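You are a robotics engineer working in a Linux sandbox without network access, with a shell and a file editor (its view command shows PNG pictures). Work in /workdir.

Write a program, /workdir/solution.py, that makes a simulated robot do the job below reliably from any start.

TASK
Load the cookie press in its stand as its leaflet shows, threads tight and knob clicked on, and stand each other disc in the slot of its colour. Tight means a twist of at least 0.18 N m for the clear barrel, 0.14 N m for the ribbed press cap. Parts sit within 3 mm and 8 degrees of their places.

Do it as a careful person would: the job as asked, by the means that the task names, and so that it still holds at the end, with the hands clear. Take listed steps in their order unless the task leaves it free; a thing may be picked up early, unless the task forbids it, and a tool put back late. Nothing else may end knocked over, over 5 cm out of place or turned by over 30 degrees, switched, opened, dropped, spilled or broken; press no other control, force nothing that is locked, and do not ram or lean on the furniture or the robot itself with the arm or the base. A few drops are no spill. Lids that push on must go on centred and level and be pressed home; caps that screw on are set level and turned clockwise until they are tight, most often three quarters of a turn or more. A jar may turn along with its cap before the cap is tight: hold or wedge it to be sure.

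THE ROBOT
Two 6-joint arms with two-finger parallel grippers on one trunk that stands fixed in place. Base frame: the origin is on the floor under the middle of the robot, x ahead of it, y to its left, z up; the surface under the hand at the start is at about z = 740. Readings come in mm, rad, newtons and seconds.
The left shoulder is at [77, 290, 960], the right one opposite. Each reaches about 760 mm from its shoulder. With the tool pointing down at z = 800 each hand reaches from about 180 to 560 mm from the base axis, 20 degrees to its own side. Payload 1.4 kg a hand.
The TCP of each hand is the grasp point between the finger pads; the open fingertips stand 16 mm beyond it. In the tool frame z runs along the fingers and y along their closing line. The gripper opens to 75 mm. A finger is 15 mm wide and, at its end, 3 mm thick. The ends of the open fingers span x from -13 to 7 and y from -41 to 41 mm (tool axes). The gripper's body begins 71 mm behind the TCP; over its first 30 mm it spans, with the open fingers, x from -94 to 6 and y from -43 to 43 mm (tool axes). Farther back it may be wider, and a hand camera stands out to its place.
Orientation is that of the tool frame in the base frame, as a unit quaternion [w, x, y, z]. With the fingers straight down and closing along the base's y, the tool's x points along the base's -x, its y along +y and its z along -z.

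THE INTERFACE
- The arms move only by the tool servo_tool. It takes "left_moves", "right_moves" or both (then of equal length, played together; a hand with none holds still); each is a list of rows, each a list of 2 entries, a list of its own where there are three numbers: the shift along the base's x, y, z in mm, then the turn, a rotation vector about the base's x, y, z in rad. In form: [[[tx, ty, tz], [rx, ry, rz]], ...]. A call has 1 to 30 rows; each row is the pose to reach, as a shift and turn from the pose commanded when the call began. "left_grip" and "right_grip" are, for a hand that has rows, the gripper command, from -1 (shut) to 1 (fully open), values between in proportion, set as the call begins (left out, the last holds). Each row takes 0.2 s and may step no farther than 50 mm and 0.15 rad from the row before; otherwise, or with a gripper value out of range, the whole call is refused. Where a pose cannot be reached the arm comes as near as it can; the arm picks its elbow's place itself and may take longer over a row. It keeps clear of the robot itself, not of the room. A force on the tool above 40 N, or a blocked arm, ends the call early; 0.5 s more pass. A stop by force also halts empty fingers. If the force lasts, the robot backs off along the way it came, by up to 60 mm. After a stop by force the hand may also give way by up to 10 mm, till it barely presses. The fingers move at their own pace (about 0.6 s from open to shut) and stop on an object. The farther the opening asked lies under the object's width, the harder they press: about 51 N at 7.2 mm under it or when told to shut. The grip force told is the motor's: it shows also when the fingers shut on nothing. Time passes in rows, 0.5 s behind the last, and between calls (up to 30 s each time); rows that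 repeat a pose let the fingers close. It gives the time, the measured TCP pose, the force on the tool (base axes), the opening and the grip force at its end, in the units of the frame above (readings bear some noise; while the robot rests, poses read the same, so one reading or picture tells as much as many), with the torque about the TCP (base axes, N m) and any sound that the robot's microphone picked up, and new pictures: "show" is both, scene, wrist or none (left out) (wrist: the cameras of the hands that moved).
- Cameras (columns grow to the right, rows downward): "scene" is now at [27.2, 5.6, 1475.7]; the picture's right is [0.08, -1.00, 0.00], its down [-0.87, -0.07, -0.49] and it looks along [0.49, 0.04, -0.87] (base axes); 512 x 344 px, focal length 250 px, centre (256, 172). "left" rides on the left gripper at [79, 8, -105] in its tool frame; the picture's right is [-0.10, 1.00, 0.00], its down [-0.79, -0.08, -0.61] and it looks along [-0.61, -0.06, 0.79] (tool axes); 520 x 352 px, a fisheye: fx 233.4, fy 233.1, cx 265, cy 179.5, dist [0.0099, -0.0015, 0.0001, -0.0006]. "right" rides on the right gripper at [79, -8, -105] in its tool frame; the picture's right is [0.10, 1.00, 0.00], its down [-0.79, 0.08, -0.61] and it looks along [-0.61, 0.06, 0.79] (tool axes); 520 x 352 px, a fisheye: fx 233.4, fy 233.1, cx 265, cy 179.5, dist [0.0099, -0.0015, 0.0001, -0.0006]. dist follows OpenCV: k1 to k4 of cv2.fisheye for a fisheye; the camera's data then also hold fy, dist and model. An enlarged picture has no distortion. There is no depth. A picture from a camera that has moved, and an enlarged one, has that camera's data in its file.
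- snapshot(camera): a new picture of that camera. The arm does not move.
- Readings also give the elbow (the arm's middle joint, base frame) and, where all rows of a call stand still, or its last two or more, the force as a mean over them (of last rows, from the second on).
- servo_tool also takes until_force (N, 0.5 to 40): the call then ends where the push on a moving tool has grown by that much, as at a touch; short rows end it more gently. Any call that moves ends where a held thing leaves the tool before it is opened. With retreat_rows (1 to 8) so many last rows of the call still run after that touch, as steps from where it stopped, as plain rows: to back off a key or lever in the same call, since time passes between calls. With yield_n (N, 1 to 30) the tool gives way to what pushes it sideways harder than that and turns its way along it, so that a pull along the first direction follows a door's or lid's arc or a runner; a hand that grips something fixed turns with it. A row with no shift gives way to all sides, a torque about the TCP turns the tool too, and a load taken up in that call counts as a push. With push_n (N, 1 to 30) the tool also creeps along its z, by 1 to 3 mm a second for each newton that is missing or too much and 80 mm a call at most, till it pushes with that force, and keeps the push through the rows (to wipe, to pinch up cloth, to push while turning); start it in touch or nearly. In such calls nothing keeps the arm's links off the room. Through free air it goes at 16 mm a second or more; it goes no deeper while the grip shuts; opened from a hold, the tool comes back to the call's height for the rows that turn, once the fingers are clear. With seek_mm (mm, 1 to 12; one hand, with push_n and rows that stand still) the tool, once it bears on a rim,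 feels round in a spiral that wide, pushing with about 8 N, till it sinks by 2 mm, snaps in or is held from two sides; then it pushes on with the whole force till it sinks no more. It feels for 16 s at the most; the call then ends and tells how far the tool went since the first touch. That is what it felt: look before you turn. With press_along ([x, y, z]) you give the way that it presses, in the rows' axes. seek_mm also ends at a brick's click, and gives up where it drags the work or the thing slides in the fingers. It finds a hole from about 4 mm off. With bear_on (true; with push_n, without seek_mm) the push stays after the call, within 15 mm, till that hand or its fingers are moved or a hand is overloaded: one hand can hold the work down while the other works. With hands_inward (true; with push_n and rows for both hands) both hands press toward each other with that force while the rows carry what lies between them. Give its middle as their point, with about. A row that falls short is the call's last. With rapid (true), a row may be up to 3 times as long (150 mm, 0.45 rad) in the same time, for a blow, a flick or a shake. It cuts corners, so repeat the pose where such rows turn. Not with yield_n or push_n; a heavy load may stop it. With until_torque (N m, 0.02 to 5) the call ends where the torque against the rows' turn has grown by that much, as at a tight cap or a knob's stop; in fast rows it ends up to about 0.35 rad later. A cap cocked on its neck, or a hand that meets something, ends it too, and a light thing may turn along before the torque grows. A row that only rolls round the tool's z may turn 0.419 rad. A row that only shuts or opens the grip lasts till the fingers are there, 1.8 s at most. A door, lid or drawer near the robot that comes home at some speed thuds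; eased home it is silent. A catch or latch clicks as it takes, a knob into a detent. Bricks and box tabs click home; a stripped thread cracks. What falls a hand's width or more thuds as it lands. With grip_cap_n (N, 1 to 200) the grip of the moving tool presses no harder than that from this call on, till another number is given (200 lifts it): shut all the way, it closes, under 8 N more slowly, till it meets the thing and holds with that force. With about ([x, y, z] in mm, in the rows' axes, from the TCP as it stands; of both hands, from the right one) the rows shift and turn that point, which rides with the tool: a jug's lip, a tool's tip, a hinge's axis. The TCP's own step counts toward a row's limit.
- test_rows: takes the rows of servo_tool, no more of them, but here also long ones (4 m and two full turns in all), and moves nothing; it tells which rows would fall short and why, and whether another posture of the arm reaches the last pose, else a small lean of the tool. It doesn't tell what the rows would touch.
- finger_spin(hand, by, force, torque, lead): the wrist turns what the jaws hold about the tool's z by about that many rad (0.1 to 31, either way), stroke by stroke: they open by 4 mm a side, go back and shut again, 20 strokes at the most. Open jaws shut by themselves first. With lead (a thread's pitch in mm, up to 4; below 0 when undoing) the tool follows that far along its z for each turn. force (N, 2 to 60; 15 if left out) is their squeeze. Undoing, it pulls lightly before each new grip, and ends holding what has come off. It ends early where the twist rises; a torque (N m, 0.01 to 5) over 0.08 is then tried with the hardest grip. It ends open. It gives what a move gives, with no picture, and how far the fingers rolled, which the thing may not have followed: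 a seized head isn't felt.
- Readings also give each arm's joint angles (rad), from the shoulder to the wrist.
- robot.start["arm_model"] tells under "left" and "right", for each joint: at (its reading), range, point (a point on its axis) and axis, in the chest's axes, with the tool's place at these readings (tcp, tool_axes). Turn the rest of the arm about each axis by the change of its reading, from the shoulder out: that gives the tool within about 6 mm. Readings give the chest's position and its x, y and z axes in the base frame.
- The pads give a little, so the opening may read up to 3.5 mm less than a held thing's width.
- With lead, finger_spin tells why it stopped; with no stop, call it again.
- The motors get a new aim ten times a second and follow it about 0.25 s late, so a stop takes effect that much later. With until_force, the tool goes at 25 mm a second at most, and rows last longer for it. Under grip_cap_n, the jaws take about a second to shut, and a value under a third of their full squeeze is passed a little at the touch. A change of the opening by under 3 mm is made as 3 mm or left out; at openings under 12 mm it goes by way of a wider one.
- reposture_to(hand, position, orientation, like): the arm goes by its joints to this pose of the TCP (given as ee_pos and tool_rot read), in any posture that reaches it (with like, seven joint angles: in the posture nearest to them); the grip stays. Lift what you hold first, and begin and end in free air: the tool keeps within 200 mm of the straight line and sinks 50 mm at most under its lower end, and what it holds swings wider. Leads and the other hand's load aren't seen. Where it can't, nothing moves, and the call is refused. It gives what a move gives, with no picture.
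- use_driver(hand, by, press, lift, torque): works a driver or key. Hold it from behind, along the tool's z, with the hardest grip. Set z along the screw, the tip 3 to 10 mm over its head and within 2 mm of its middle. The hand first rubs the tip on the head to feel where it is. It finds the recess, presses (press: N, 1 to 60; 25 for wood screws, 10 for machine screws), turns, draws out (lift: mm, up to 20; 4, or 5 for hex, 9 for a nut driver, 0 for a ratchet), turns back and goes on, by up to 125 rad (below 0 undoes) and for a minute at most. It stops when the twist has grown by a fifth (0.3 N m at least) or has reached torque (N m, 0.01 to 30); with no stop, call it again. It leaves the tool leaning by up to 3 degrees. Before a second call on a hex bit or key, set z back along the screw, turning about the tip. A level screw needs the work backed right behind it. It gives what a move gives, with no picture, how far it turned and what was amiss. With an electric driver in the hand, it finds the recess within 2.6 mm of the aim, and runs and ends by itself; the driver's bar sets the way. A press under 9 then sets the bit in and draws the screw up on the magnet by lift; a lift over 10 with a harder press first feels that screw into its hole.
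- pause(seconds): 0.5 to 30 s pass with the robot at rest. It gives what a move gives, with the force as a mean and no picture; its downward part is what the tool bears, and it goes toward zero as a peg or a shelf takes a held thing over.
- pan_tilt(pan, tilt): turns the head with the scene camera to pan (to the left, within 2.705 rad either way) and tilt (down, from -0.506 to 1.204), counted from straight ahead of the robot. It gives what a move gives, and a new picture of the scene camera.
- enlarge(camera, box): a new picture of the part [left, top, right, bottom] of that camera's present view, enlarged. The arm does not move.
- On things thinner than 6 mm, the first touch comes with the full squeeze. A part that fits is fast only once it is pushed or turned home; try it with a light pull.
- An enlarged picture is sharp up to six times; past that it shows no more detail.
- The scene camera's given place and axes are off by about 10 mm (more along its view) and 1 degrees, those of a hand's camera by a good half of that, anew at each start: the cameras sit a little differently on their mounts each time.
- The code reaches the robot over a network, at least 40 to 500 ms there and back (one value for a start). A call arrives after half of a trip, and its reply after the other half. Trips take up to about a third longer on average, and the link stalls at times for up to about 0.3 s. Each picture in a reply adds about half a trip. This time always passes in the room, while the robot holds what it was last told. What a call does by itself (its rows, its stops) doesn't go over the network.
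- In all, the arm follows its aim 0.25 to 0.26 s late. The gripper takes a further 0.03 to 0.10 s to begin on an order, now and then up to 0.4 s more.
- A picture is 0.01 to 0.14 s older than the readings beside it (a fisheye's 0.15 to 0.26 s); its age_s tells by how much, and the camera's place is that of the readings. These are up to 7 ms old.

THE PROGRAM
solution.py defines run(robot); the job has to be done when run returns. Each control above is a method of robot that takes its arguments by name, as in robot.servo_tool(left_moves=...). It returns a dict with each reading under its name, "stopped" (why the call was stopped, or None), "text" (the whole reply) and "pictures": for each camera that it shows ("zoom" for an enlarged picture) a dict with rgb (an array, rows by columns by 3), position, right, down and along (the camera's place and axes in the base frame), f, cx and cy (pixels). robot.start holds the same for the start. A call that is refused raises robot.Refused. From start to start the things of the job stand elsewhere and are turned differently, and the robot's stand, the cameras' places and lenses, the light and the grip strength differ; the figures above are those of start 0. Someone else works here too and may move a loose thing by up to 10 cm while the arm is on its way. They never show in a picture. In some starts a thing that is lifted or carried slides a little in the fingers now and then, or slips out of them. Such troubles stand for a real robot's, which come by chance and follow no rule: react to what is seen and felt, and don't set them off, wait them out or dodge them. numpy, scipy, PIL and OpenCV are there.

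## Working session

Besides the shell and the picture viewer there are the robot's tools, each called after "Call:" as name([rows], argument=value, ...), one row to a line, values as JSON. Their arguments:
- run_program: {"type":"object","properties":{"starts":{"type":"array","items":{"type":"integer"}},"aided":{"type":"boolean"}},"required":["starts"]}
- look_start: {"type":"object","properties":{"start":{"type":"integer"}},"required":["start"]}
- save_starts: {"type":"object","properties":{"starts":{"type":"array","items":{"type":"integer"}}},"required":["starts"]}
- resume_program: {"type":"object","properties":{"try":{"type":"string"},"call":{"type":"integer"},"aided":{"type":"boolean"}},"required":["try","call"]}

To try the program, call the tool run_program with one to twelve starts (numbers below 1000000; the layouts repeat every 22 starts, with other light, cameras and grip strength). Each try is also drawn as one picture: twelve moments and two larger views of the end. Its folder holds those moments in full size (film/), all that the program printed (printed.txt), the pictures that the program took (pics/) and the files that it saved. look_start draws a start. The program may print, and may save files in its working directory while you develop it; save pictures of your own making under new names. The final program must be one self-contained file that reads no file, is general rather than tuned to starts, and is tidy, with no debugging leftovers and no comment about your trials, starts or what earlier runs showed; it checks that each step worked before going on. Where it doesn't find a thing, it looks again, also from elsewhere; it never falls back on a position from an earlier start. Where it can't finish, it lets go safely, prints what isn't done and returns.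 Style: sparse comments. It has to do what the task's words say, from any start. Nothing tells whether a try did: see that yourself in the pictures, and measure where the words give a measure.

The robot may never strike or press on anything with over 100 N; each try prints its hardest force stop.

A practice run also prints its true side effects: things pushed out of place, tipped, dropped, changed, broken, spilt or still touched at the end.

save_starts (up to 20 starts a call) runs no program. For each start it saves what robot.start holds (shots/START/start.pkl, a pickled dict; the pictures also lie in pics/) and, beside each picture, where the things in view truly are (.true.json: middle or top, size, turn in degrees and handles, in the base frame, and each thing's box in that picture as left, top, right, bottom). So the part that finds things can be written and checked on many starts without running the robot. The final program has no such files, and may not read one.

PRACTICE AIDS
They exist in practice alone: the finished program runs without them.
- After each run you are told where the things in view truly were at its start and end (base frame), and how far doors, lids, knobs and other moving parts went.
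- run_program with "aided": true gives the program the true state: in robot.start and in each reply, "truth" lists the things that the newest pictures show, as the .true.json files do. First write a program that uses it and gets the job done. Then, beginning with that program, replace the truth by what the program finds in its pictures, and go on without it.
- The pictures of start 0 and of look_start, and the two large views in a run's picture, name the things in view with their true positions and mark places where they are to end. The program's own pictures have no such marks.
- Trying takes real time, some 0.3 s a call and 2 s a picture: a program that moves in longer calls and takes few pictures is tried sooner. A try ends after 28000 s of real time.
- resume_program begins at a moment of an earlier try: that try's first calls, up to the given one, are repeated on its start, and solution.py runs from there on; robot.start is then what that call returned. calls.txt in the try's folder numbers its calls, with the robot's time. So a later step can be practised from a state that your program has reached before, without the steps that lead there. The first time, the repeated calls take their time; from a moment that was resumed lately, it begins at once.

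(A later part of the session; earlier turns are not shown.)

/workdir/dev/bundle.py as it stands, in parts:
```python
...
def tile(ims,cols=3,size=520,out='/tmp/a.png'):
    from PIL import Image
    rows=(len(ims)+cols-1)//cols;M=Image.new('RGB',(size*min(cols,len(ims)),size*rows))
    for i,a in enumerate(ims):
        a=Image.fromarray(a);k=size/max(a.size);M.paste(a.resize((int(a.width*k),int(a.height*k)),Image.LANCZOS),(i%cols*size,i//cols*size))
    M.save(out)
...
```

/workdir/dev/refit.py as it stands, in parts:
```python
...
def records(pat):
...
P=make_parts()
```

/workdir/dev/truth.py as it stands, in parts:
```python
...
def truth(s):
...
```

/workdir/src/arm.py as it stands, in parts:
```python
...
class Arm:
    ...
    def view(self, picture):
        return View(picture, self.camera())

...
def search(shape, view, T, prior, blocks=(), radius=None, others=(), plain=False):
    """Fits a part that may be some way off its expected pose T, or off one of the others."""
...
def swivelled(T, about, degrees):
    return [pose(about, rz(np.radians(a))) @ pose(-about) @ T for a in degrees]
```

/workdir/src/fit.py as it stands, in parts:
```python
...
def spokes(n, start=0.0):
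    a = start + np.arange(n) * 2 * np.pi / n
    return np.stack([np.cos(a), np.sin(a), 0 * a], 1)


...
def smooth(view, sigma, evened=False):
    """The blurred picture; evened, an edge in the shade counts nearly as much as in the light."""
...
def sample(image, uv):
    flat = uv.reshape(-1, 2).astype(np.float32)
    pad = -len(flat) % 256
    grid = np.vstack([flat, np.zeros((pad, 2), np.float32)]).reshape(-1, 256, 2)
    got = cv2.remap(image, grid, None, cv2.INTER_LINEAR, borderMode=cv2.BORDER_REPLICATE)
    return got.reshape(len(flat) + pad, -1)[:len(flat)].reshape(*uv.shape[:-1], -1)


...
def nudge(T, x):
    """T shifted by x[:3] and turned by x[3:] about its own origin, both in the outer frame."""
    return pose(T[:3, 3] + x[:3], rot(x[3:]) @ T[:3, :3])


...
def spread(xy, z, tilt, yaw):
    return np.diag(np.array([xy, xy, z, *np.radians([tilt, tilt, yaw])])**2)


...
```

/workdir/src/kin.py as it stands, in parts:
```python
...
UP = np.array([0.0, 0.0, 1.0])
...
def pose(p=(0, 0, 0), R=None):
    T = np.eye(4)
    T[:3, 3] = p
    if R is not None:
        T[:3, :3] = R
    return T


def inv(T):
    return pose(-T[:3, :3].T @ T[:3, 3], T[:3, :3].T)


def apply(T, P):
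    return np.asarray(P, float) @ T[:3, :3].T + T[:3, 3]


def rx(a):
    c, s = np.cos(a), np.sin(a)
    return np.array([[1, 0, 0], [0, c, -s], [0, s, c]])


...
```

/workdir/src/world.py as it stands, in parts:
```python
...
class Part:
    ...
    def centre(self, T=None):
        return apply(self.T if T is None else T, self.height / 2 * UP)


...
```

```bash
cd /workdir && cat src/survey.py; cat dev/devjob.py dev/brief.py dev/refit.py dev/tw.py dev/rec.py dev/sub.py dev/truth.py
```

```text
from world import *
from scipy.optimize import linear_sum_assignment

# ranges of: warmth (0 grey, 1 as the table), pinkness, and brightness against the table
TONES = {
    'table': ((0.72, 1.45), (-0.16, 0.2), (-0.7, 0.35)),
    'slate': ((-0.7, 0.25), (-0.25, 0.3), (-2.5, -0.05)),
    'black': ((-0.7, 0.6), (-0.3, 0.4), (-3.5, -0.25)),
    'white': ((-0.5, 0.35), (-0.2, 0.2), (0.22, 1.2)),
    'paper': ((-0.5, 0.25), (-0.14, 0.18), (0.05, 1.2)),
    'milky': ((-0.5, 0.5), (-0.2, 0.2), (-0.15, 0.4)),
    'dough': ((0.45, 1.45), (-0.7, -0.27), (-0.3, 0.9)),
    'red': ((0.7, 4), (0.85, 5), (-2.5, 0.1)),
    'green': ((-2, 0.5), (-5, -0.9), (-1, 0.9)),
    'pink': ((-0.6, 0.7), (0.4, 1.8), (-0.5, 0.7)),
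    'blue': ((-6, -0.9), (-1.2, 0.8), (-1, 0.8)),
    'yellow': ((1.2, 4), (-2.2, -0.45), (-0.5, 0.9)),
    'orange': ((1.45, 4), (-0.3, 0.85), (-0.6, 0.6)),
}


def chroma(rgb):
    l = np.log(rgb + 8.0)
    return np.stack([l[..., 0] - l[..., 1], l[..., 2] - l[..., 1], l[..., 1]], -1)


def inside(view, uv):
    return (uv > 1).all(-1) & (uv < [view.w - 2, view.h - 2]).all(-1)


class Palette:
    """Tells colours apart against those of the table and of white things, as one camera shows them."""

    def __init__(self, view, other=None):
        uv = view.px(lattice((250, -350, TABLE), (900, 350, TABLE), 6))
        seen = chroma(sample(smooth(view, 0.8), uv[inside(view, uv)]))
        self.table = np.median(seen[seen[:, 0] - seen[:, 1] > 0.4], 0)
        pale = seen[(seen[:, 2] > self.table[2] + 0.2) & (seen[:, 1] > self.table[1] + 0.15)]
        self.grey = np.median(pale, 0) if len(pale) > 20 else self.table + [-0.22, 0.27, 0.43]
        if other is not None:
            self.grey = self.table + other.grey - other.table

    def tones(self, rgb):
        c = chroma(rgb) - [*self.grey[:2], self.table[2]]
        a, b = (self.table - self.grey)[:2] / np.sum((self.table - self.grey)[:2]**2)
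        return c @ np.array([[a, -b, 0], [b, a, 0], [0, 0, 1]])

    def share(self, tones, name):
        low, high = np.array(TONES[name]).T
        return np.clip(np.minimum(tones - low, high - tones) / (0.2, 0.1, 0.16) + 0.5, 0, 1).prod(-1).astype(np.float32)


def cylinder(r, z0, z1):
    return np.vstack([spokes(20) * r + z * UP for z in (z0, z1)])


def paint(view, T, pieces, corner=(0, 0), size=None):
    """The pixels that convex pieces at T cover."""
    mask = np.zeros(size or (view.h, view.w), np.uint8)
    for piece in pieces:
        uv = ((view.px(apply(T, piece)) - corner) * 8).clip(-3e4, 3e4).astype(np.int32)
        cv2.fillConvexPoly(mask, cv2.convexHull(uv), 255, cv2.LINE_AA, 3)
    return mask.astype(np.float32) / 255


def grown(mask, pixels):
    return cv2.dilate(mask, cv2.getStructuringElement(cv2.MORPH_ELLIPSE, (2 * int(pixels) + 1,) * 2))


class Sheet:
    """One picture of the table, and what has been explained in it."""

    def __init__(self, view, palette):
        self.view, self.palette = view, palette
        self.tones = palette.tones(smooth(view, 0.6))
        self.wood = palette.share(self.tones, 'table')
        self.taken = np.zeros_like(self.wood)

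    def scale(self, p):
        return self.view.f / np.linalg.norm(p - self.view.T[:3, 3])

    def claim(self, T, pieces, margin=2):
        self.taken = np.maximum(self.taken, grown(paint(self.view, T, pieces), margin * self.scale(T[:3, 3])))

    def spot(self, tone, pieces, rests, allowed, around=None):
        """Places where pieces in one of their resting poses cover a patch of the tone, with a score for each."""
        view, found = self.view, []
        share = self.palette.share(self.tones, tone) * (1 - self.taken)
        ground = (self.wood if around is None else 1 - share) * (1 - self.taken) + 0.6 * self.taken - share
        points = np.vstack(pieces)
        middle = (points.min(0) + points.max(0)) / 2
        size = np.ptp(points, axis=0).max()
        gap = np.ones((1 + 2 * int(size * self.scale([450, 0, TABLE]) / 45),) * 2)
        patches = cv2.morphologyEx((share > 0.5).astype(np.uint8), cv2.MORPH_CLOSE, gap)
        _, _, stats, centres = cv2.connectedComponentsWithStats(patches)
        for box, uv in zip(stats[1:], centres[1:]):
            k = self.scale(view.hit(uv, TABLE))
            if box[4] < 0.02 * (size * k)**2 or not allowed(view.hit(uv, TABLE), max(box[2:4]) / k / 2):
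                continue
            for rest in rests:
                anchor = apply(rest, middle)
                T, reach = pose(view.hit(uv, anchor[2]) - anchor) @ rest, max(box[2:4]) // 2 + 3
                for _ in range(3):
                    at = view.px(apply(T, middle))
                    half = int(min(np.abs(view.px(apply(T, points)) - at).max() + 9 * k + 2, 400))
                    corner = at.round() - half
                    body = paint(view, T, pieces, corner, (2 * half + 1,) * 2)
                    band = grown(body, max(6 * k, 2)) - grown(body, 1)
                    crop = [cv2.getRectSubPix(cv2.copyMakeBorder(m, 1, 1, 1, 1, cv2.BORDER_CONSTANT, value=0),
                                              (2 * (half + reach) + 1,) * 2, tuple(at.round() + 1)) for m in (share + 0.5 * self.taken, ground)]
                    score = sum(w * cv2.matchTemplate(c, m / (m.sum() + 1e-6), cv2.TM_CCORR)
                                for w, c, m in zip((0.65, 0.35), crop, (body, band)))
                    _, best, _, step = cv2.minMaxLoc(score)
                    T = pose(view.hit(at + step - reach, anchor[2]) - anchor) @ rest
                    if best < 0.25 or np.abs(np.array(step) - reach).max() < 3:
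                        break
                    reach = reach // 3 + 2
                if allowed(apply(T, middle), 0):
                    found.append((best, T, self))
        return found


def turned(rest, step, span=360):
    return [pose(TABLE * UP, rz(np.radians(a))) @ rest for a in range(0, span, step)]


def lying(r, lean=0.0):
    return pose(r * UP, ry(np.pi / 2 + lean))


LEAFLET = np.array([[0, -210, 0], [0, 210, 0], [152, 210, 260], [152, -210, 260]], float)
HOLDER = box((-72, 72), (-32, 32), (0, 18))
STAND = box((-140, 140), (-48, 48), (0, DECK))
POCKETS = 36.0 * np.arange(4) - 54
RING_WALL = [np.vstack([hexagon(flats, z)[[i - 1, i]] for flats in (56.5, 42) for z in (0, 21)]) for i in range(6)]

# for each part: its tone, the pieces that show it, and the ways it can rest on the table
LOOKS = {
    'press cap': ('red', [cylinder(29, 0, 16)], turned(pose(), 360)),
    'nozzle ring': ('red', RING_WALL, turned(pose(), 15, 60)),
    'tree disc': ('green', [cylinder(24, 0, 3)], turned(pose(18 * UP), 360)),
    'palm knob': ('black', [cylinder(19, 14, 25), cylinder(11.6, 0, 14)], turned(pose(), 360)),
    'dough log': ('dough', [cylinder(19, 0, 50)], turned(pose(), 360)),
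    'clear barrel': ('milky', [cylinder(24, 0, 95)], turned(lying(24), 12, 180) + turned(pose(), 360)),
    'piston': ('white', [cylinder(20, 0, 6.6)], turned(pose(), 360)),
}


def leaflet_shape():
    s = Shape()
    a, b, c, d = LEAFLET
    s.fixed = [line(a, b, [-1, 0, -1], COOL, 40), line(c, d, [1, 0, 1], BRIGHT, 10, 0.2)]
    for foot, top, k in ((a, d, -1), (b, c, 1)):
        knee = 0.7 * foot + 0.3 * top
        s.fixed += [line(foot, knee, [0, k, 0], COOL, 12), line(knee, top, [0, k, 0], BRIGHT, 8, 0.3)]
    return s


def holder_shape():
    s = Shape()
    box_sides(s, rectangle(72, 32), 0, 18, BLUE, 14, weight=0.7)
    s.solids = [prism(rectangle(71, 31), 0.4, 17.6)]
    s.fixed = [outline(rectangle(2.6, 23, (x, 0)) + 18 * UP, DARK, 5, 0.5)[np.r_[2, 5:10, 12, 15:20]] for x in POCKETS]
    return s


def best_of(found, shape, prior, keep=4, reaches=(6, 4, 2.5, 2, 1.5)):
    """Fits the likeliest places to the edges in the picture; gives score, pose and sheet of the best."""
    results = []
    for score, T, sheet in sorted(found, key=lambda f: -f[0])[:keep]:
        if score > 0.35:
            fix = refine(shape, [sheet.view], T, prior, reaches=reaches)
            results.append((score + 0.4 * fix.support, fix.T if fix.support > 0.3 else T, sheet))
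    return max(results, key=lambda r: r[0], default=(0.0, None, None))


HUES = {'star disc': -25, 'heart disc': 70, 'fish disc': 180, 'shell disc': 12}


def hue_of(palette, view, points):
    """The strongest colour among these points, as warmth and pinkness."""
    uv = view.px(points)
    ok = inside(view, uv)
    if ok.sum() < 0.5 * len(uv):
        return np.zeros(2)
    tones = palette.tones(sample(smooth(view, 0.6), uv[ok]))[:, :2]
    strength = np.linalg.norm(tones, axis=1)
    return tones[strength >= np.percentile(strength, 65)].mean(0)


def pair_up(names, hues):
    """Which of the hues belongs to each of the named discs."""
    wanted = np.array([spokes(1, np.radians(HUES[n]))[0, :2] for n in names])
    hues = np.array(hues)
    rows, columns = linear_sum_assignment(-wanted @ (hues / np.maximum(np.linalg.norm(hues, axis=1, keepdims=True), 0.5)).T)
    return {names[r]: c for r, c in zip(rows, columns)}


def standing(x, z):
    """A disc on its rim with its middle at x and height z, facing along x."""
    return pose([x - 1.5, 0, z], ry(np.pi / 2))


def pocket(k):
    return standing(POCKETS[k], 29)


def in_area(p, margin):
    return 150 - margin < p[0] < 850 + margin and -560 - margin < p[1] < 560 + margin


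class Survey:
    """Reads the head camera's pictures into the world."""

    def __init__(self, robot, world):
        self.robot, self.world, self.belief = robot, world, world.belief
        self.stand_shape, self.holder_shape = stand_shape(), holder_shape()
        self.pictures = self.palette = self.rest = None

    def shoot(self):
        wide = self.robot.pan_tilt(pan=0.0, tilt=1.03)['pictures']['scene']
        view = View(wide)
        self.pictures = [wide]
        for sides in ((-60, 480), (-480, 60)):
            uv = view.px(box((180, 780), sides, (TABLE, TABLE + 30)))
            low, high = np.maximum(uv.min(0), 0), np.minimum(uv.max(0), [view.w, view.h])
            self.pictures.append(self.robot.enlarge(camera='scene', box=np.r_[low, high].round().tolist())['pictures']['zoom'])

    def camera(self, x=None):
        return nudge(View(self.pictures[0]).T, (self.belief.x if x is None else x)[Belief.HEAD])

    def read(self, *held):
        views = [View(p, self.camera()) for p in self.pictures]
        self.palette = self.palette or Palette(views[0])
        self.sheets = [Sheet(v, self.palette) for v in views]
        self.find_leaflet()
        self.find_table()
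        self.find_stand()
        self.find_holder(held)
        for part in map(self.world.parts.get, LOOKS):
            if part not in held:
                self.find_part(part)
        self.find_clutter()

    def claim(self, T, pieces, margin=2):
        for sheet in self.sheets:
            sheet.claim(T, pieces, margin)

    def spots(self, tone, pieces, rests):
        return [f for sheet in self.sheets[1:] for f in sheet.spot(tone, pieces, rests, self.on_table)]

    def on_table(self, p, margin):
        return in_area(p, margin) and cv2.pointPolygonTest(self.world.table, tuple(p[:2]), True) > -margin - 5

    def find_leaflet(self):
        rests = [pose(TABLE * UP, rz(a)) for a in np.arange(-0.3, 0.31, 0.1)]
        found = self.sheets[0].spot('paper', [LEAFLET], rests, lambda p, m: 400 < p[0] < 1500 and abs(p[1]) < 700, 1)
        score, T, _ = best_of(found, leaflet_shape(), spread(25, 2, 1.5, 8), reaches=(60, 40, 25, 14, 9, 6))
        if score > 0.6:
            board = np.array([(-6 + 152 * a, y, 262 * a) for a in np.linspace(0, 1, 22) for y in np.linspace(-215, 215, 30)])
            self.world.fixtures['leaflet'] = apply(T, board)
            self.claim(T, [LEAFLET], 5)

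    def find_table(self):
        sheet = self.sheets[0]
        wood = (sheet.wood > 0.5) & (sheet.tones[..., 2] > -0.28)
        wood = cv2.morphologyEx(wood.astype(np.uint8), cv2.MORPH_OPEN, np.ones((3, 3)))
        _, labels = cv2.connectedComponents(wood)
        uv = sheet.view.px(lattice((280, -300, TABLE), (600, 300, TABLE), 20)).astype(int)
        top = np.bincount(labels[uv[:, 1], uv[:, 0]], minlength=2)[1:].argmax() + 1
        P = sheet.view.hit(np.argwhere(labels == top)[:, ::-1], TABLE)
        self.world.table = cv2.convexHull(P[(P[:, 0] < 1100) & (np.abs(P[:, 1]) < 900), :2].astype(np.float32))

    def find_stand(self):
        wide = self.sheets[0]
        found = sorted(wide.spot('slate', [STAND], turned(pose(), 10, 180), self.on_table), key=lambda f: -f[0])[:2]
        views = [s.view for s in self.sheets[1:]]
        placed_parts = [s for p in self.world.parts.values() if p.seat is not None for s in placed(p.T, [p.planes])]
        fixes = [refine(self.stand_shape, views, T @ pose(R=rz(a)), spread(8, 1, 0.2, 6), placed_parts, (9, 6, 4, 2.5, 2, 1.5))
                 for score, T, _ in found if score > 0.45 for a in (0, np.pi)]
        best = max(fixes, key=lambda f: f.count, default=None)
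        if best is None or best.support < 0.3:
            raise Trouble('the stand is not in sight')
        if self.belief.stand0 is None or np.linalg.norm(between(self.belief.stand(), best.T) * [1, 1, 0, 0, 0, 150]) > 9:
            self.belief.reset_stand(level(best.T))
            prior, update = self.belief.sight(self.camera, self.belief.stand, np.zeros((6, 6)))
            update(refine(self.stand_shape, views, best.T, prior, placed_parts, (2.5, 2, 1.5), self.belief.stand()))
            for sheet in self.sheets:
                sheet.view.T = self.camera()
        stand = self.belief.stand()
        self.world.settle()
        for part in self.world.lodgers.values():
            self.claim(part.T, [part.body], 3)
        self.claim(stand, [STAND, cylinder(38, 0, 30) + SOCKET * [1, 1, 0]], 3)
        if not self.world.slots:
            hues = [max((hue_of(self.palette, v, apply(stand, spokes(16) * 8 + [x, -36, DECK])) for v in views),
                        key=np.linalg.norm) for x in SLOTS]
            self.world.slots = pair_up(list(HUES), hues)

    def find_holder(self, held):
        score, T, sheet = best_of(self.spots('white', [HOLDER], turned(pose(), 10, 180)), self.holder_shape, spread(5, 1, 0.3, 6))
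        spares = [p for p in self.world.parts.values() if p.name in HUES and p.seat is None and p not in held]
        for part in spares:
            part.T = None
        if score < 0.65:
            return
        self.world.holder = T = level(T)
        self.claim(T, [HOLDER, box((-57, 57), (-22, 22), (18, 53))])
        face = np.vstack([spokes(24) * r + 1.5 * UP for r in (15, 20, 23)])
        hues = [hue_of(self.palette, sheet.view, apply(T @ pocket(k), face[face[:, 0] < -4])) for k in range(4)]
        self.hues = hues
        for name, k in pair_up([p.name for p in spares], hues).items() if spares else ():
            if np.linalg.norm(hues[k]) > 0.4:
                self.world.parts[name].T = T @ pocket(k)

    def find_part(self, part):
        tone, pieces, rests = LOOKS[part.name]
        if not part.home:
            score, T, _ = best_of(self.spots(tone, pieces, rests), part.shape, spread(5, 1, 0.3, 6))
            part.T, part.score = (T if score > 0.6 else None), score
        if part.T is not None:
            self.claim(part.T, pieces + [cylinder(7, 0, part.height)], 3)

    def find_clutter(self):
        """Whatever else stands on the table, as high as its outline in the picture allows."""
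        low = []
        disc = self.world.parts['tree disc']
        if disc.T is not None and abs(disc.T[2, 3] - TABLE - 18) < 3 and not disc.home:
            self.rest = level(disc.T)
        if self.rest is not None:
            self.claim(self.rest, [cylinder(30, 0, 18)], 4)
            low.append(apply(self.rest, np.vstack([shell(30, 0, 3), shell(12, 3, 15)])))
        coaster = [cylinder(34, 0, 4)]
        for score, T, _ in self.spots('white', coaster, turned(pose(), 360)):
            if score > 0.65:
                self.claim(T, coaster, 4)
                low.append(apply(T, shell(34, 0, 4)))
        sheet = self.sheets[0]
        other = cv2.blur(((sheet.wood < 0.3) & (sheet.taken < 0.3)).astype(np.float32), (2, 2))
        ground = lattice((210, -600, TABLE), (900, 700, TABLE), 9)
        ground = ground[[cv2.pointPolygonTest(self.world.table, tuple(p[:2]), True) > 14 for p in ground]]
        columns = ground[:, None] + np.arange(1, 150, 9)[:, None] * UP
        filled = np.cumprod(sample(other, sheet.view.px(columns))[..., 0] > 0.6, axis=1).astype(bool)
        self.world.fixtures['clutter'] = np.vstack([columns[filled]] + low)
import sys;sys.path[:0]=['/workdir/src','/workdir/dev']
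from job import *
from rec import Rec
from bundle import crop
import pickle,glob,os,time,traceback
from PIL import Image
def fmt(w):
    if isinstance(w,np.ndarray) and w.shape==(6,): return '[%.1f %.1f %.1f|%.1f %.1f %.1f]'%(*w[:3],*np.degrees(w[3:]))
    if isinstance(w,np.ndarray): return str(w.round(1).tolist())
    if isinstance(w,(float,np.floating)): return '%.2f'%w
    return str(w)[:330]
SKIP={'lag','radius','height','robot','belief','world','survey','arms','parts','shape','grips','points','body','planes','cover','likes','stand_shape','holder_shape','sheets','load','reply','lens','log','k','force','stand_points','lodgers','taken'}
class Dev(Job):
    def __init__(s,robot):
        super().__init__(robot);s.log=open('notes.txt','w');s.k=0;os.makedirs('fits',exist_ok=True)
    def note(s,*w,fix=None,shape=None,view=None,blocks=(),was=None,prior=None,arm=None):
        t=f'{s.robot.n:3d} {s.robot.time:5.0f} '+' '.join(map(fmt,w))
        if fix is not None:
            t+=f' sup {fix.support:.2f}/{fix.count} '+fmt(between(was,fix.T));s.k+=1
            Image.fromarray(crop(view,shape,fix.T,blocks)).save(f'fits/{s.robot.n:03d}_{s.k}_{w[0].replace(" ","_")}.jpg',quality=88)
            with open('fits.pkl','ab') as f: pickle.dump((s.robot.n,w[0],{k:v for k,v in view.__dict__.items() if k!='blurred'},fix.T,was,blocks,dict(prior=prior,cov=fix.cov,support=fix.support,x=s.belief.x.copy(),arm=arm and {k:np.copy(getattr(arm,k)) for k in('side','q','way','bend','mount','width','command')})),f)
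        print(t,file=s.log,flush=True)
    def objects(s): return [s,s.belief,s.world,s.survey,*s.arms,*s.world.parts.values()]
    def save(s,label):
        st=[{k:v for k,v in o.__dict__.items() if k not in SKIP} for o in s.objects()]
        loads=[a.load and (a.load[0].name,a.load[1]) for a in s.arms]
        pickle.dump((st,loads,s.robot.n,{k:p.name for k,p in s.world.lodgers.items()}),open(f'state_{s.robot.n:03d}_{s.robot.time:.1f}.pkl','wb'));s.note('== save',label)
    def restore(s,f):
        data,loads,n,lodgers=pickle.load(open(f,'rb'))
        for o,d in zip(s.objects(),data): o.__dict__.update({k:v for k,v in d.items() if k not in SKIP})
        for a,l in zip(s.arms,loads): a.load=l and (s.world.parts[l[0]],l[1])
        s.world.lodgers={k:s.world.parts[p] for k,p in lodgers.items()}
        s.robot.n=n;s.note('restored',f)
def make(robot,cls=None,state=None):
    """A job for a fresh start, or for a resumed one."""
    r=Rec(robot);t=robot.start['time_s']
    if t==0: return (cls or Dev)(r),False
    st=os.getcwd().split('start')[-1]
    fs=[f for f in glob.glob(f'/workdir/runs/*_start{st}/state_*.pkl') if -.1<t-float(f[:-4].split('_')[-1])<1.6]
    now=robot.start
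    fs=[f for f in sorted(fs) if np.abs(pickle.load(open(f,'rb'))[0][4]['read'][:3,3]-now['left_ee_pos']).max()<3]
    first=[d for d in sorted(glob.glob(f'/workdir/runs/*_start{st}/log.pkl')) if os.path.getsize(d)>1e5 and pickle.load(open(d,'rb'))[2]['time_s']==0][-1]
    r.start=pickle.load(open(first,'rb'))[2]
    j=(cls or Dev)(r);j.restore(state or fs[-1])
    for a in j.arms: a.take(now)
    return j,True
import sys,glob,re
SH={'nozzle ring':'ring','tree disc':'tree','clear barrel':'barrel','dough log':'dough','press cap':'cap','palm knob':'knob',' disc':''}
for d in sorted(g for p in sys.argv[1:] for g in glob.glob('/workdir/runs/'+p)):
    out=[];pecks=0
    for l in open(d+'/notes.txt'):
        for a,b in SH.items(): l=l.replace(a,b)
        w=l.split();n=w[0];k=w[2];m=re.search(r'sup (\S+)/(\d+) (\[.*\])',l)
        if k=='plan': out.append(f'\n {n} '+' '.join(w[3:5])[:len(w[3])+2]+w[6]+(' >' if w[9:]!=['None','None'] else ''));pecks=0
        elif k=='poised': pecks+=1
        elif k=='seated': out.append(f'x{pecks} ok {m[1]} {m[3]}')
        elif k in('TROUBLE','CRASH','DONE'): out.append(f'{n}:'+' '.join(w[2:])[:90])
        elif m and float(m[1])<0.5: out.append(f'({n} {k} {m[1]}/{m[2]})')
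    print(d.split('/')[-1],' '.join(out))
import sys,pickle,glob;sys.path[:0]=['/workdir/src','/workdir/dev']
from job import *
from devjob import fmt
from bundle import crop
from PIL import Image
def records(pat):
    for d in sorted(glob.glob('/workdir/runs/'+pat)):
        try: f=open(d+'/fits.pkl','rb')
        except FileNotFoundError: continue
        while True:
            try: n,name,vd,T,was,blocks,*more=pickle.load(f)
            except EOFError: break
            v=View.__new__(View);v.__dict__.update(vd)
            yield d.split('/')[-1],n,name,v,T,was,blocks,(more[0] if more else {})
P=make_parts()
import sys;sys.path[:0]=['/workdir/src','/workdir/dev']
from plan import *
from truth import *
import pickle
def true_world(s):
    tr=truth(s);W=World(Belief());t=tr['slate press stand']
    W.belief.reset_stand(pose([*t['centre'][:2],TABLE],rz(np.radians(t['yaw']))))
    a,b=(np.array(tr[n]['centre']) for n in('heart disc','fish disc'));d=b-a
    W.holder=pose([*((a+b)/2)[:2],TABLE],rz(np.arctan2(d[1],d[0])))
    for k,n in enumerate(['heart disc','shell disc','star disc','fish disc']): W.parts[n].T=W.holder@pocket(k)
    W.slots=dict(zip(HUES,range(4)))
        if n in HUES: continue
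        t=tr[TN.get(n,n)];p.T=tpose(t,p.height)
    W.table=cv2.convexHull(np.float32([[200,-500],[200,900],[800,900],[800,-500]]))
    if 'cookie press leaflet' in tr:
        t=tr['cookie press leaflet'];T=pose([*t['centre'][:2],TABLE],rz(np.radians(t['yaw']+(90 if abs(t['yaw']+90)<30 else 0))))@pose([-t['size'][1]/2 if abs(t['yaw']+90)<30 else -t['size'][0]/2,0,0])
        W.fixtures['leaflet']=apply(T,[(-6 + 152 * a, y, 262 * a) for a in np.linspace(0, 1, 22) for y in np.linspace(-215, 215, 30)])
    class R: start=pickle.load(open('/workdir/shots/0/start.pkl','rb'))
    return W,[Arm(R,k,W.belief) for k in('left','right')]
import pickle,os
class Rec:
    """Wraps the robot and stores every call and reply."""
    def __init__(s,robot):
        s._r=robot;s.start=robot.start;s.Refused=robot.Refused;s.n=0;s.time=robot.start['time_s'];s.tag=None
        s._f=open('log.pkl','wb');pickle.dump(('start',{},robot.start,None),s._f);s._f.flush()
    def __getattr__(s,name):
        f=getattr(s._r,name)
        def call(**kw):
            s.n+=1;r=f(**kw);s.time=r.get('time_s',s.time)
            pickle.dump((name,kw,r,s.tag),s._f);s._f.flush();s.tag=None
            return r
        return call
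def load(d):
    out=[]
    with open(d+'/log.pkl','rb') as f:
        while True:
            try: out.append(pickle.load(f))
            except EOFError: return out
def sub(f,a,b):
    s=open(f).read();assert s.count(a)==1,(f,a[:60],s.count(a));open(f,'w').write(s.replace(a,b))
def swap(f,start,end,b):
    s=open(f).read();assert s.count(start)==1,(f,start,s.count(start));i=s.index(start);k=s.index(end,i+1) if end else len(s)
    open(f,'w').write(s[:i]+b+s[k:])
import json,numpy as np,os,glob
from rec import load
from kin import *
def truth(s):
    s%=22;f=f'/workdir/dev/truth_{s}.json'
    if os.path.exists(f): return json.load(open(f))
    seen={}
    for d in glob.glob(f'/workdir/runs/0[01][089]_start{s}'):
        for n,kw,r,t in load(d):
            for x in r.get('truth') or []: seen.setdefault(x['name'],x)
    for c in ['scene','left','right']:
        for x in json.load(open(f'/workdir/shots/{s}/pics/000_{c}.true.json'))['things']: seen[x['name']]=x
    json.dump(seen,open(f,'w'));return seen
def tpose(t,h):
    R=rz(np.radians(t['yaw']))@rx(np.radians(t['tilt']));return pose(np.array(t['centre'])-R[:,2]*h/2,R)
TN={'dough log':'chilled dough log','piston':'press piston','press cap':'ribbed press cap','palm knob':'black palm knob','stand':'slate press stand','holder':'white disc holder'}
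```

View /workdir/start0/pics/000_scene.png

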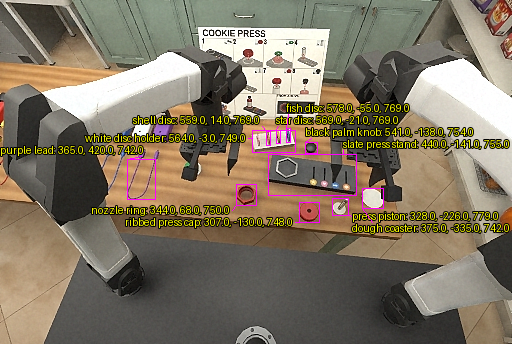

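```bash
cd /workdir && . dev/env && ls runs | tail -20 && ls runs/022_start3 && python3 dev/brief.py '022_*' && cat dev/bundle.py | sed -n 1,60p | tail -25; cat dev/mont.py
```

```text
009_start9
010_start15
011_start15
012_start15
013_start15
014_start15
015_start15
016_start15
017_start15
018_start15
019_start15
020_start15
021_start15
022_start0
022_start12
022_start20
022_start3
022_start6
022_start9
023_start0
calls.txt
film
film.png
fits
fits.pkl
log.pkl
notes.txt
pics
printed.txt
solution.py
state_018_36.3.pkl
state_038_72.9.pkl
state_066_110.7.pkl
state_086_141.0.pkl
state_109_174.3.pkl
state_125_203.8.pkl
state_174_317.3.pkl
state_194_352.0.pkl
state_215_390.7.pkl
state_258_495.7.pkl
state_281_533.6.pkl
state_300_563.7.pkl
state_321_597.1.pkl
state_341_625.7.pkl
022_start0 
 18 ring r8 (20 ring 0.35/49) (30 stand 0.32/11) x3 ok 0.87 [0.1 0.4 -0.7|0.3 -0.1 0.1] 
 53 tree l24 x1 ok 0.88 [0.6 0.2 0.4|-0.6 -0.4 -0.0] 
 71 star r0 > x1 ok 0.75 [-0.5 0.2 -1.3|-0.1 0.0 0.4] 
 93 fish r0 > x1 ok 0.62 [0.7 -0.0 0.7|-0.3 0.0 -0.1] 
 115 shell r0 > x1 ok 0.66 [0.9 -0.0 -0.2|0.2 -0.0 0.2] 
 133 barrel l-54 > 
 149 barrel r16 x1 ok 0.60 [0.9 0.2 -0.8|0.8 0.3 -0.0] 
 253 dough r24 x1 ok 0.24 [-0.9 0.8 0.1|-2.9 -0.4 0.0] 
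 276 piston r16 x1 ok 0.71 [0.4 0.8 -1.0|0.4 0.0 0.0] 
 296 cap r16 x1 ok 0.86 [0.6 1.4 -0.5|0.7 0.4 0.0] 
 397 knob r16 x2 ok 0.94 [-0.4 0.5 1.1|0.3 0.1 0.0] 
 424 star r0 433:TROUBLE no free way for the arm 
 438 star r0 438:TROUBLE no free way for the arm 
 441 star r0 441:TROUBLE no free way for the arm 441:CRASH Trouble('no free way for the arm')
022_start12 
 18 ring l24 (30 stand 0.35/22) 87:TROUBLE the ring does not go in 
 92 ring l24 171:TROUBLE the ring does not go in 
 176 ring l24 244:TROUBLE the ring does not go in 244:CRASH Trouble('the ring does not go in')
022_start20 
 18 ring r24 x1 ok 0.95 [0.6 -0.1 -0.8|-0.2 0.3 -0.2] 
 44 tree l40 x1 ok 0.59 [-0.1 0.1 12.9|1.9 1.5 0.0] 
 77 barrel l62 > (79 barrel 0.28/46) 79:TROUBLE the barrel is not where it was 
 84 barrel l62 > (86 barrel 0.29/47) 86:TROUBLE the barrel is not where it was 
 91 barrel l62 > (93 barrel 0.29/47) 93:TROUBLE the barrel is not where it was 93:CRASH Trouble('the barrel is not where it was')
022_start3 
 18 ring l8 (30 stand 0.38/20) x1 ok 0.90 [0.3 -0.1 -0.6|-0.1 -0.0 -0.2] 
 38 tree l0 x1 ok 0.63 [-0.0 0.4 0.2|-1.3 -1.2 -0.0] 
 66 heart l0 > x1 ok 0.81 [-0.2 -0.0 0.8|-0.9 0.2 -0.4] 
 86 shell l0 > (97 stand 0.11/12) x1 ok 1.00 [-0.2 -0.0 -0.7|-0.1 0.0 0.0] 
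 109 barrel l-62 > 
 125 barrel l16 x2 ok 0.74 [0.5 0.2 -0.9|0.1 -0.2 0.0] 
 174 dough r48 (186 stand 0.47/133) x1 ok 0.54 [0.4 -0.4 0.3|0.0 -0.2 0.0] 
 194 piston l16 x1 ok 0.69 [0.7 -0.5 -1.3|-0.2 -0.2 -0.0] 
 215 cap l16 x1 ok 0.83 [0.5 0.2 -0.9|0.3 -0.1 -0.0] 
 258 knob l32 x1 ok 0.88 [-0.4 0.3 0.1|0.0 0.2 0.0] 
 281 heart l0 x1 ok 0.77 [-0.3 0.5 -0.5|-0.6 0.1 -0.3] 
 300 star l0 x1 ok 0.97 [-0.1 -0.3 0.0|-0.3 0.1 -0.2] 
 321 shell l0 x1 ok 0.94 [-0.1 -0.2 -0.0|-0.2 0.0 0.1] 
 341 fish r0 x1 ok 0.58 [-0.0 0.1 -0.3|-0.3 0.1 0.3] 367:DONE
022_start6 
 18 ring r8 (20 ring 0.44/62) (30 stand 0.41/25) x5 ok 0.87 [0.7 1.0 -0.9|0.5 -0.8 -0.1] 
 62 tree l24 x1 ok 0.81 [0.8 0.2 0.0|-1.0 0.2 -0.0] 
 87 barrel l-62 > 
 103 barrel r16 (106 barrel 0.41/77) (113 held 0.47/80) (115 held 0.41/70) x1 ok 0.70 [-0.5 1.2 -0.5|0.6 -0.2 0.0] 
 148 dough r16 x1 ok 0.38 [-0.1 0.4 -0.6|-0.9 -0.2 0.0] 
 165 piston r16 (177 stand 0.46/140) (188 stand 0.47/155) (188 stand 0.47/155) x1 ok 0.71 [1.0 0.1 -1.0|0.4 -0.5 0.0] 
 188 cap r16 (197 stand 0.49/159) (197 stand 0.49/158) x1 ok 0.84 [-0.4 0.5 -1.2|0.4 -0.2 -0.0] 
 234 knob r32 x2 ok 0.86 [-0.9 -0.6 1.1|-0.0 -0.2 0.0] 
 266 star r0 x1 ok 0.86 [-0.0 0.3 -0.5|-0.1 0.0 -0.0] 
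 285 heart r0 285:TROUBLE no free way for the arm 
 290 heart r0 (292 holder 0.41/94) x1 ok 0.25 [0.2 0.1 1.5|1.3 -0.1 0.1] 
 311 fish r0 (313 holder 0.22/35) 313:TROUBLE the holder is not where it was 
 318 fish r0 x1 ok 0.65 [-0.6 0.5 -1.2|-0.1 0.0 -0.1] 
 341 shell r0 x1 ok 0.45 [-0.0 -0.7 0.2|2.4 -0.2 -0.1] 368:DONE
022_start9 
 18 ring l8 (32 stand 0.35/13) (53 stand 0.45/20) x2 ok 0.92 [0.4 -0.1 -0.5|-0.1 0.0 0.2] 
 53 tree l8 x1 ok 0.71 [0.0 -0.5 -0.8|-0.8 -1.0 -0.0] 
 84 barrel l62 > (86 barrel 0.49/81) 
 100 barrel r8 x1 ok 0.63 [-0.1 0.4 -0.9|0.2 0.0 0.0] 
 149 dough r16 x1 ok 0.56 [-1.2 -0.3 -0.6|-0.6 0.3 0.0] 
 167 piston r16 x1 ok 0.64 [0.9 0.8 -0.1|0.2 -0.1 -0.0] 
 194 cap r24 (196 cap 0.48/61) x1 ok 0.87 [0.0 0.2 -0.7|0.1 0.1 -0.0] 
 239 knob r32 x4 ok 0.76 [-1.1 -0.7 1.0|0.0 0.3 -0.0] 
 282 star l0 x1 ok 0.86 [-0.1 -0.1 -0.4|-0.1 0.0 -0.1] 
 309 heart l0 x1 ok 0.58 [-0.2 -0.1 -0.1|-1.2 1.0 0.5] 
 337 fish l0 337:TROUBLE no free way for the arm 
 342 fish l0 351:TROUBLE no free way for the arm 
 356 fish l0 x1 ok 0.81 [-0.6 -0.0 -0.7|-0.1 0.1 -0.0] 
 373 shell l0 x1 ok 0.30 [0.3 0.6 -0.6|-0.2 0.2 0.3] 400:DONE
        for j,o in enumerate(obs): o['T']=nudge(o['T'],x[len(free)+6*j:][:6])
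    sd=np.sqrt(np.diag(np.linalg.inv(H)))
    print(' '.join(f'{k}={p[k]:.2f}({sd[i]:.2f})' for i,k in enumerate(free)),'inl',((abs(e)<1.5)&(w>.2)).mean().round(2),'mad px',np.median(abs(e*sc)).round(3))
    return p

import inspect
def defaults(f): return {k:v.default for k,v in inspect.signature(f).parameters.items() if v.default is not inspect._empty}
def draw(v,shape,T,blocks=(),im=None,k=1,col=(0,255,255)):
    if im is None: im=cv2.resize(v.rgb,None,fx=k,fy=k,interpolation=cv2.INTER_CUBIC)
    E,uv,n=visible(shape,v,T,blocks)
    for u in uv: cv2.circle(im,tuple(int(round(a)) for a in ((u+.5)*k-.5)*16),12,col,-1,cv2.LINE_AA,4)
    return im
def tile(ims,cols=3,size=520,out='/tmp/a.png'):
    from PIL import Image
    rows=(len(ims)+cols-1)//cols;M=Image.new('RGB',(size*min(cols,len(ims)),size*rows))
    for i,a in enumerate(ims):
        a=Image.fromarray(a);k=size/max(a.size);M.paste(a.resize((int(a.width*k),int(a.height*k)),Image.LANCZOS),(i%cols*size,i//cols*size))
    M.save(out)
def crop(v,shape,T,blocks=(),size=520,m=15):
    E,uv,n=visible(shape,v,T,blocks)
    if len(uv)==0: return v.rgb
    c=(uv.min(0)+uv.max(0))/2;h=(uv.max(0)-uv.min(0)).max()/2+m;k=size/2/h
    im=cv2.warpAffine(v.rgb,np.array([[k,0,size/2-k*c[0]],[0,k,size/2-k*c[1]]]),(size,size),flags=cv2.INTER_CUBIC)
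    for u in uv: cv2.circle(im,tuple(int(round(a)) for a in ((u-c)*k+size/2)*16),14,(0,255,255),-1,cv2.LINE_AA,4)
    return im
import sys,glob
from PIL import Image, ImageDraw
def mont(fs,out,cols=3,scale=1):
    ims=[Image.open(f).convert('RGB') for f in fs]
    w=int(max(i.width for i in ims)*scale);h=int(max(i.height for i in ims)*scale)
    rows=(len(ims)+cols-1)//cols
    M=Image.new('RGB',(w*min(cols,len(ims)),h*rows))
    for k,(i,f) in enumerate(zip(ims,fs)):
        i=i.resize((int(i.width*scale),int(i.height*scale)),Image.LANCZOS)
        ImageDraw.Draw(i).text((2,2),f.split('/')[-1][:-4],fill=(0,255,255))
        M.paste(i,((k%cols)*w,(k//cols)*h))
    M.save(out)
if __name__=='__main__':
    cols=int(sys.argv[1]);sc=float(sys.argv[2]);mont(sys.argv[3:],'/tmp/a.png',cols,sc)
```

```bash
cd /workdir && . dev/env && cat > /tmp/b0.py <<'E'
from refit import *
from bundle import tile
from truth import truth
ims=[]
for d,n,name,v,T,was,blocks,m in records('02[23]_*'):
    if name!='clear barrel' or abs(T[2,2])>.5: continue
    s=int(d.split('start')[1]);t=truth(s)['clear barrel']
    p=P[name]
    if s==20:
        if n!=79: continue
        T=search(p.shape,v,was,spread(7,4,.3,7),blocks,others=swivelled(was,p.centre(was),(-8,8))).T
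    top=spokes(1,np.radians(t['yaw']))[0]@T[:3,2]
    eye=apply(inv(T),v.T[:3,3]);up=T[2,:3]
    a0=np.arctan2(up[1],up[0])
    print(d,n,'top at +z' if top>0 else 'top at z=0',eye.round(),np.degrees(np.arctan2(eye[1],eye[0])-a0).round(),v.f)
    for end in (0,1):
        dd=np.arange(-6,16,.1);aa=np.radians(np.arange(-50,50.1,.5))
        k=1 if end else -1
        A=a0+k*aa
        Pn=np.stack(np.broadcast_arrays(24*np.cos(A)[None],24*np.sin(A)[None],(95-dd if end else dd)[:,None]),-1)
        ims.append(sample(v.rgb.astype(np.float32),v.px(apply(T,Pn))).astype(np.uint8))
tile(ims,4,300)
E
python3 /tmp/b0.py
```

```text
022_start0 136 top at +z [-105.    6. -111.] -3.0 602.7
022_start20 79 top at z=0 [-197.   31.   51.] 351.0 537.0
022_start3 111 top at z=0 [-127.  -10. -102.] -355.0 578.6
022_start6 89 top at +z [-124.  -10.  195.] 5.0 574.3
022_start9 86 top at +z [-184.    4.   48.] 359.0 535.5
```

View /tmp/a.png

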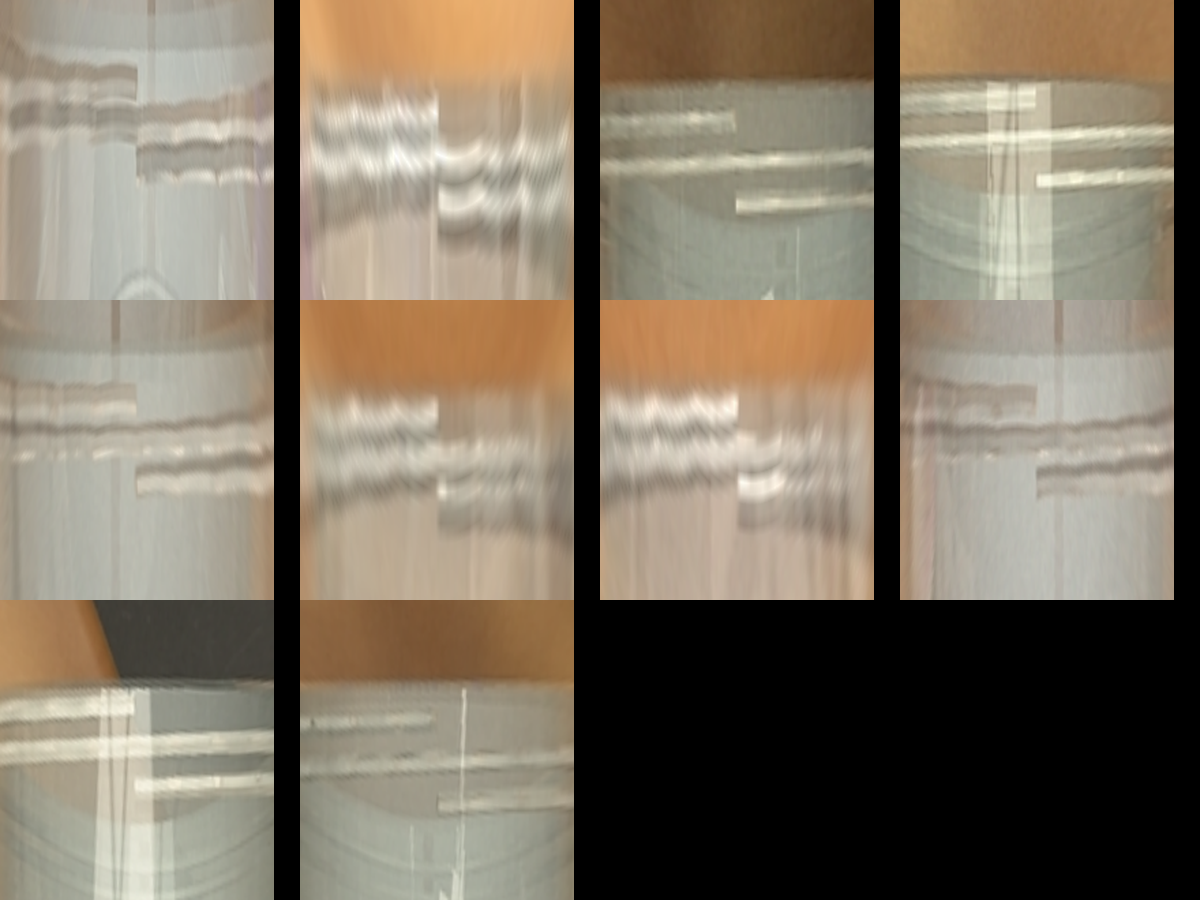

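```bash
cd /workdir && . dev/env && cat >> src/survey.py <<'E'


def thread_gap(view, T):
    """How far, in mm, the thread starts from the rim at the origin of a lying barrel, if it starts on the upper side."""
    turn, d = np.radians(np.r_[-40:-5, 6:41]), np.arange(-5, 14, 0.1)[:, None]
    a = np.arctan2(T[2, 1], T[2, 0]) - turn

    def strip(z):
        P = np.stack(np.broadcast_arrays(24 * np.cos(a), 24 * np.sin(a), z), -1)
        return np.split(sample(smooth(view, 0.8, True), view.px(apply(T, P))), 2, axis=1)

    bare = strip(d)[1]
    rim = np.linalg.norm(bare[6:86] - bare[:80], axis=2).mean(1)[5:70].argmax() + 8
    before, after = (np.median(half[..., 2], axis=1) for half in strip(d - 3 * turn / (2 * np.pi)))
    before, after = (p - (np.roll(p, 12) + np.roll(p, -12)) / 2 for p in (before, after))
    first = rim + np.arange(8, 40)
    first = first[(before[first] + before[first + 30] + after[first + 30] + after[first + 60]).argmax()]
    whole = (before[first + 30] + after[first + 30]) / 2
    return (first - rim) / 10 if after[first + 60] - before[first + 60] > 0.4 * whole > 0 else np.nan
E
cat > /tmp/b1.py <<'E'
from refit import *
from truth import truth
for d,n,name,v,T,was,blocks,m in records('02[23]_*'):
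    if name!='clear barrel' or abs(T[2,2])>.5: continue
    s=int(d.split('start')[1]);t=truth(s)['clear barrel']
    p=P[name]
    if s==20:
        T=search(p.shape,v,was,spread(7,4,.3,7),blocks,others=swivelled(was,p.centre(was),(-8,8))).T
    top=spokes(1,np.radians(t['yaw']))[0]@T[:3,2]
    F=pose(95*UP,rx(np.pi))
    print(d,n,'top at +z' if top>0 else 'top at z=0',[[thread_gap(v,nudge(S,np.r_[e,0,0,0])) for S in (T,T@F)] for e in ([0,0,0],[1.5,0,0],[0,-1.5,0],[0,0,2])])
E
python3 /tmp/b1.py; grep -h -E 'twist|stroke' runs/022_start3/notes.txt | cut -c1-150 | head -30; grep -h -E 'gripped|pressed' runs/022_start3/notes.txt | cut -c1-170
```

```text
022_start0 136 top at +z [[nan, np.float64(2.7)], [nan, np.float64(2.2)], [np.float64(3.4), nan], [nan, nan]]
022_start20 79 top at z=0 [[np.float64(2.8), np.float64(1.0)], [np.float64(3.1), np.float64(1.0)], [np.float64(2.9), nan], [np.float64(2.8), np.float64(1.0)]]
022_start20 86 top at z=0 [[np.float64(2.9), np.float64(1.0)], [np.float64(3.0), np.float64(0.9)], [np.float64(2.9), nan], [np.float64(2.9), np.float64(0.9)]]
022_start20 93 top at z=0 [[np.float64(3.0), np.float64(1.1)], [np.float64(3.1), np.float64(0.9)], [np.float64(2.9), nan], [np.float64(3.0), np.float64(0.9)]]
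022_start3 111 top at z=0 [[np.float64(3.9), np.float64(1.8)], [nan, np.float64(1.9)], [np.float64(3.4), nan], [nan, np.float64(3.9)]]
022_start6 89 top at +z [[np.float64(1.9), np.float64(1.3)], [np.float64(2.2), np.float64(3.3)], [nan, np.float64(3.5)], [np.float64(3.5), nan]]
022_start9 86 top at +z [[np.float64(1.2), np.float64(2.8)], [np.float64(1.4), np.float64(2.6)], [np.float64(1.3), np.float64(2.7)], [np.float64(1.1), np.float64(2.7)]]
146   237 strokes 100 -100
147   242 stroke [-1.5 0.2 4.3|-0.4 0.2 -99.4] None [-10.0, -9.0, 11.0] [-7.6, 2.1, 2.2] []
152   260 stroke [-1.8 -1.3 3.2|-0.6 0.3 -99.8] None [-16.0, -6.0, 7.0] [-0.5, 0.1, 3.4] []
157   277 stroke [-2.9 0.7 2.9|-0.8 0.7 -99.5] None [-11.0, -1.0, 12.0] [-7.1, 0.9, 1.7] []
162   295 stroke [-2.5 -0.7 2.2|-0.8 0.4 -99.8] None [-6.0, -14.0, 7.0] [-7.7, 1.7, 1.5] []
166   307 stroke [0.8 0.9 3.3|-0.2 -0.2 66.4] stopped in row 7 (left hand): the torque grew by the amount asked; the commanded pose is now the measure
168   310 twist 0.05 0.10 [0.1 -0.1 -0.1|0.0 0.0 -1.6]
169   311 twist 0.08 0.22 [-0.1 -0.2 -0.2|-0.0 0.1 -2.0]
170   312 twist 0.10 0.33 [-0.1 -0.3 0.0|0.1 0.1 -2.9]
231   418 strokes 100 -100
232   422 stroke [-0.0 -0.2 3.8|-0.2 -0.1 -99.5] None [-3.0, 3.0, 9.0] [-1.8, 0.1, 4.1] []
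237   441 stroke [-1.0 -0.7 2.3|-0.8 0.0 -99.6] None [-10.0, 2.0, 10.0] [-7.3, 1.7, 1.7] []
242   458 stroke [-0.1 -0.6 -0.2|-0.7 0.0 -99.6] None [-15.0, -8.0, 12.0] [0.1, -0.1, 4.0] []
247   476 stroke [-0.8 -0.1 -3.9|-0.7 0.3 -99.6] None [-11.0, -6.0, 17.0] [-11.6, 2.4, 2.2] []
251   488 stroke [0.6 0.5 -2.9|-0.5 -0.5 76.2] stopped in row 5 (left hand): the torque grew by the amount asked; the commanded pose is now the measur
253   490 twist 0.05 0.11 [0.2 0.3 -0.0|0.0 0.0 -1.4]
254   492 twist 0.08 0.36 [0.3 0.2 -0.0|0.0 0.0 -1.7]
 25    56 gripped 56.00 22.10 [-0.8 0.3 -0.2|0.0 0.1 -0.0]
 34    69 pressed 3 [0.8 -0.7 0.1|-0.1 -0.1 -0.3] [6.8, -2.6, 1.9] []
 48    88 gripped 46.90 14.20 [0.6 0.3 1.4|0.0 -0.2 0.1]
 72   123 gripped 2.40 18.90 [-0.2 -0.2 0.2|0.0 0.1 0.1]
 82   137 pressed 3 [0.0 0.7 0.0|0.1 0.1 -0.1] [4.3, -2.9, 3.4] []
 92   152 gripped 2.40 19.20 [-0.7 -0.5 1.0|0.0 0.1 -0.2]
105   170 pressed 3 [0.2 0.9 -0.9|0.1 0.0 -0.1] [-1.2, 1.9, 3.9] []
117   190 gripped 47.50 21.10 [-2.5 -0.1 -0.7|0.1 0.7 0.1]
131   216 gripped 47.30 21.50 [-0.5 0.0 0.2|0.0 0.1 -0.1]
146   237 pressed 3 [-0.5 0.2 4.8|0.2 0.0 -0.0] [2.7, -1.3, 6.5] []
181   334 gripped 37.40 7.80 [0.6 1.3 0.0|0.2 -0.3 0.4]
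203   372 gripped 10.80 28.60 [2.1 -1.2 1.5|-0.0 -0.1 -0.1]
211   386 pressed 3 [0.6 -0.9 -1.2|-0.2 -0.2 -0.0] [2.0, -0.5, 3.8] []
221   402 gripped 56.30 21.80 [0.8 0.1 1.1|0.0 0.1 0.1]
231   418 pressed 3 [1.1 -0.6 4.4|-0.3 -0.4 0.0] [2.4, -0.6, 5.3] []
267   512 gripped 36.50 34.30 [0.1 -0.7 0.1|-0.2 -0.1 0.1]
275   525 pressed 6 [0.3 -0.4 -0.7|-0.2 -0.3 0.0] [0.6, -1.0, 5.6] []
276   527 pressed 12 [0.3 0.1 -2.7|-0.0 -0.0 0.0] [-8.0, 1.9, 11.8] []
277   529 pressed 18 [0.4 -0.2 -3.6|0.1 -0.0 0.0] [-4.0, 1.7, 20.4] ['heard: snap']
287   547 gripped 2.40 19.30 [0.3 0.7 -0.4|-0.0 0.0 0.2]
296   560 pressed 3 [-1.8 0.6 0.4|0.1 0.2 -0.0] [-1.4, 0.4, 4.2] []
306   576 gripped 2.40 19.50 [-0.6 -0.4 -0.2|-0.2 0.1 0.1]
317   593 pressed 3 [-0.6 0.5 -1.1|0.0 -0.0 -0.1] [0.9, -0.9, 3.6] []
328   610 gripped 2.40 19.20 [-1.1 0.5 0.2|0.2 0.2 -0.2]
337   622 pressed 3 [0.3 0.1 -0.4|0.0 -0.1 -0.1] [2.1, -4.0, 5.7] []
352   652 gripped 2.40 18.70 [-0.5 0.2 -0.3|-0.6 -0.3 0.9]
362   668 pressed 3 [-0.6 0.1 -1.2|-0.1 -0.0 0.2] [-1.4, -1.4, 5.2] []
```

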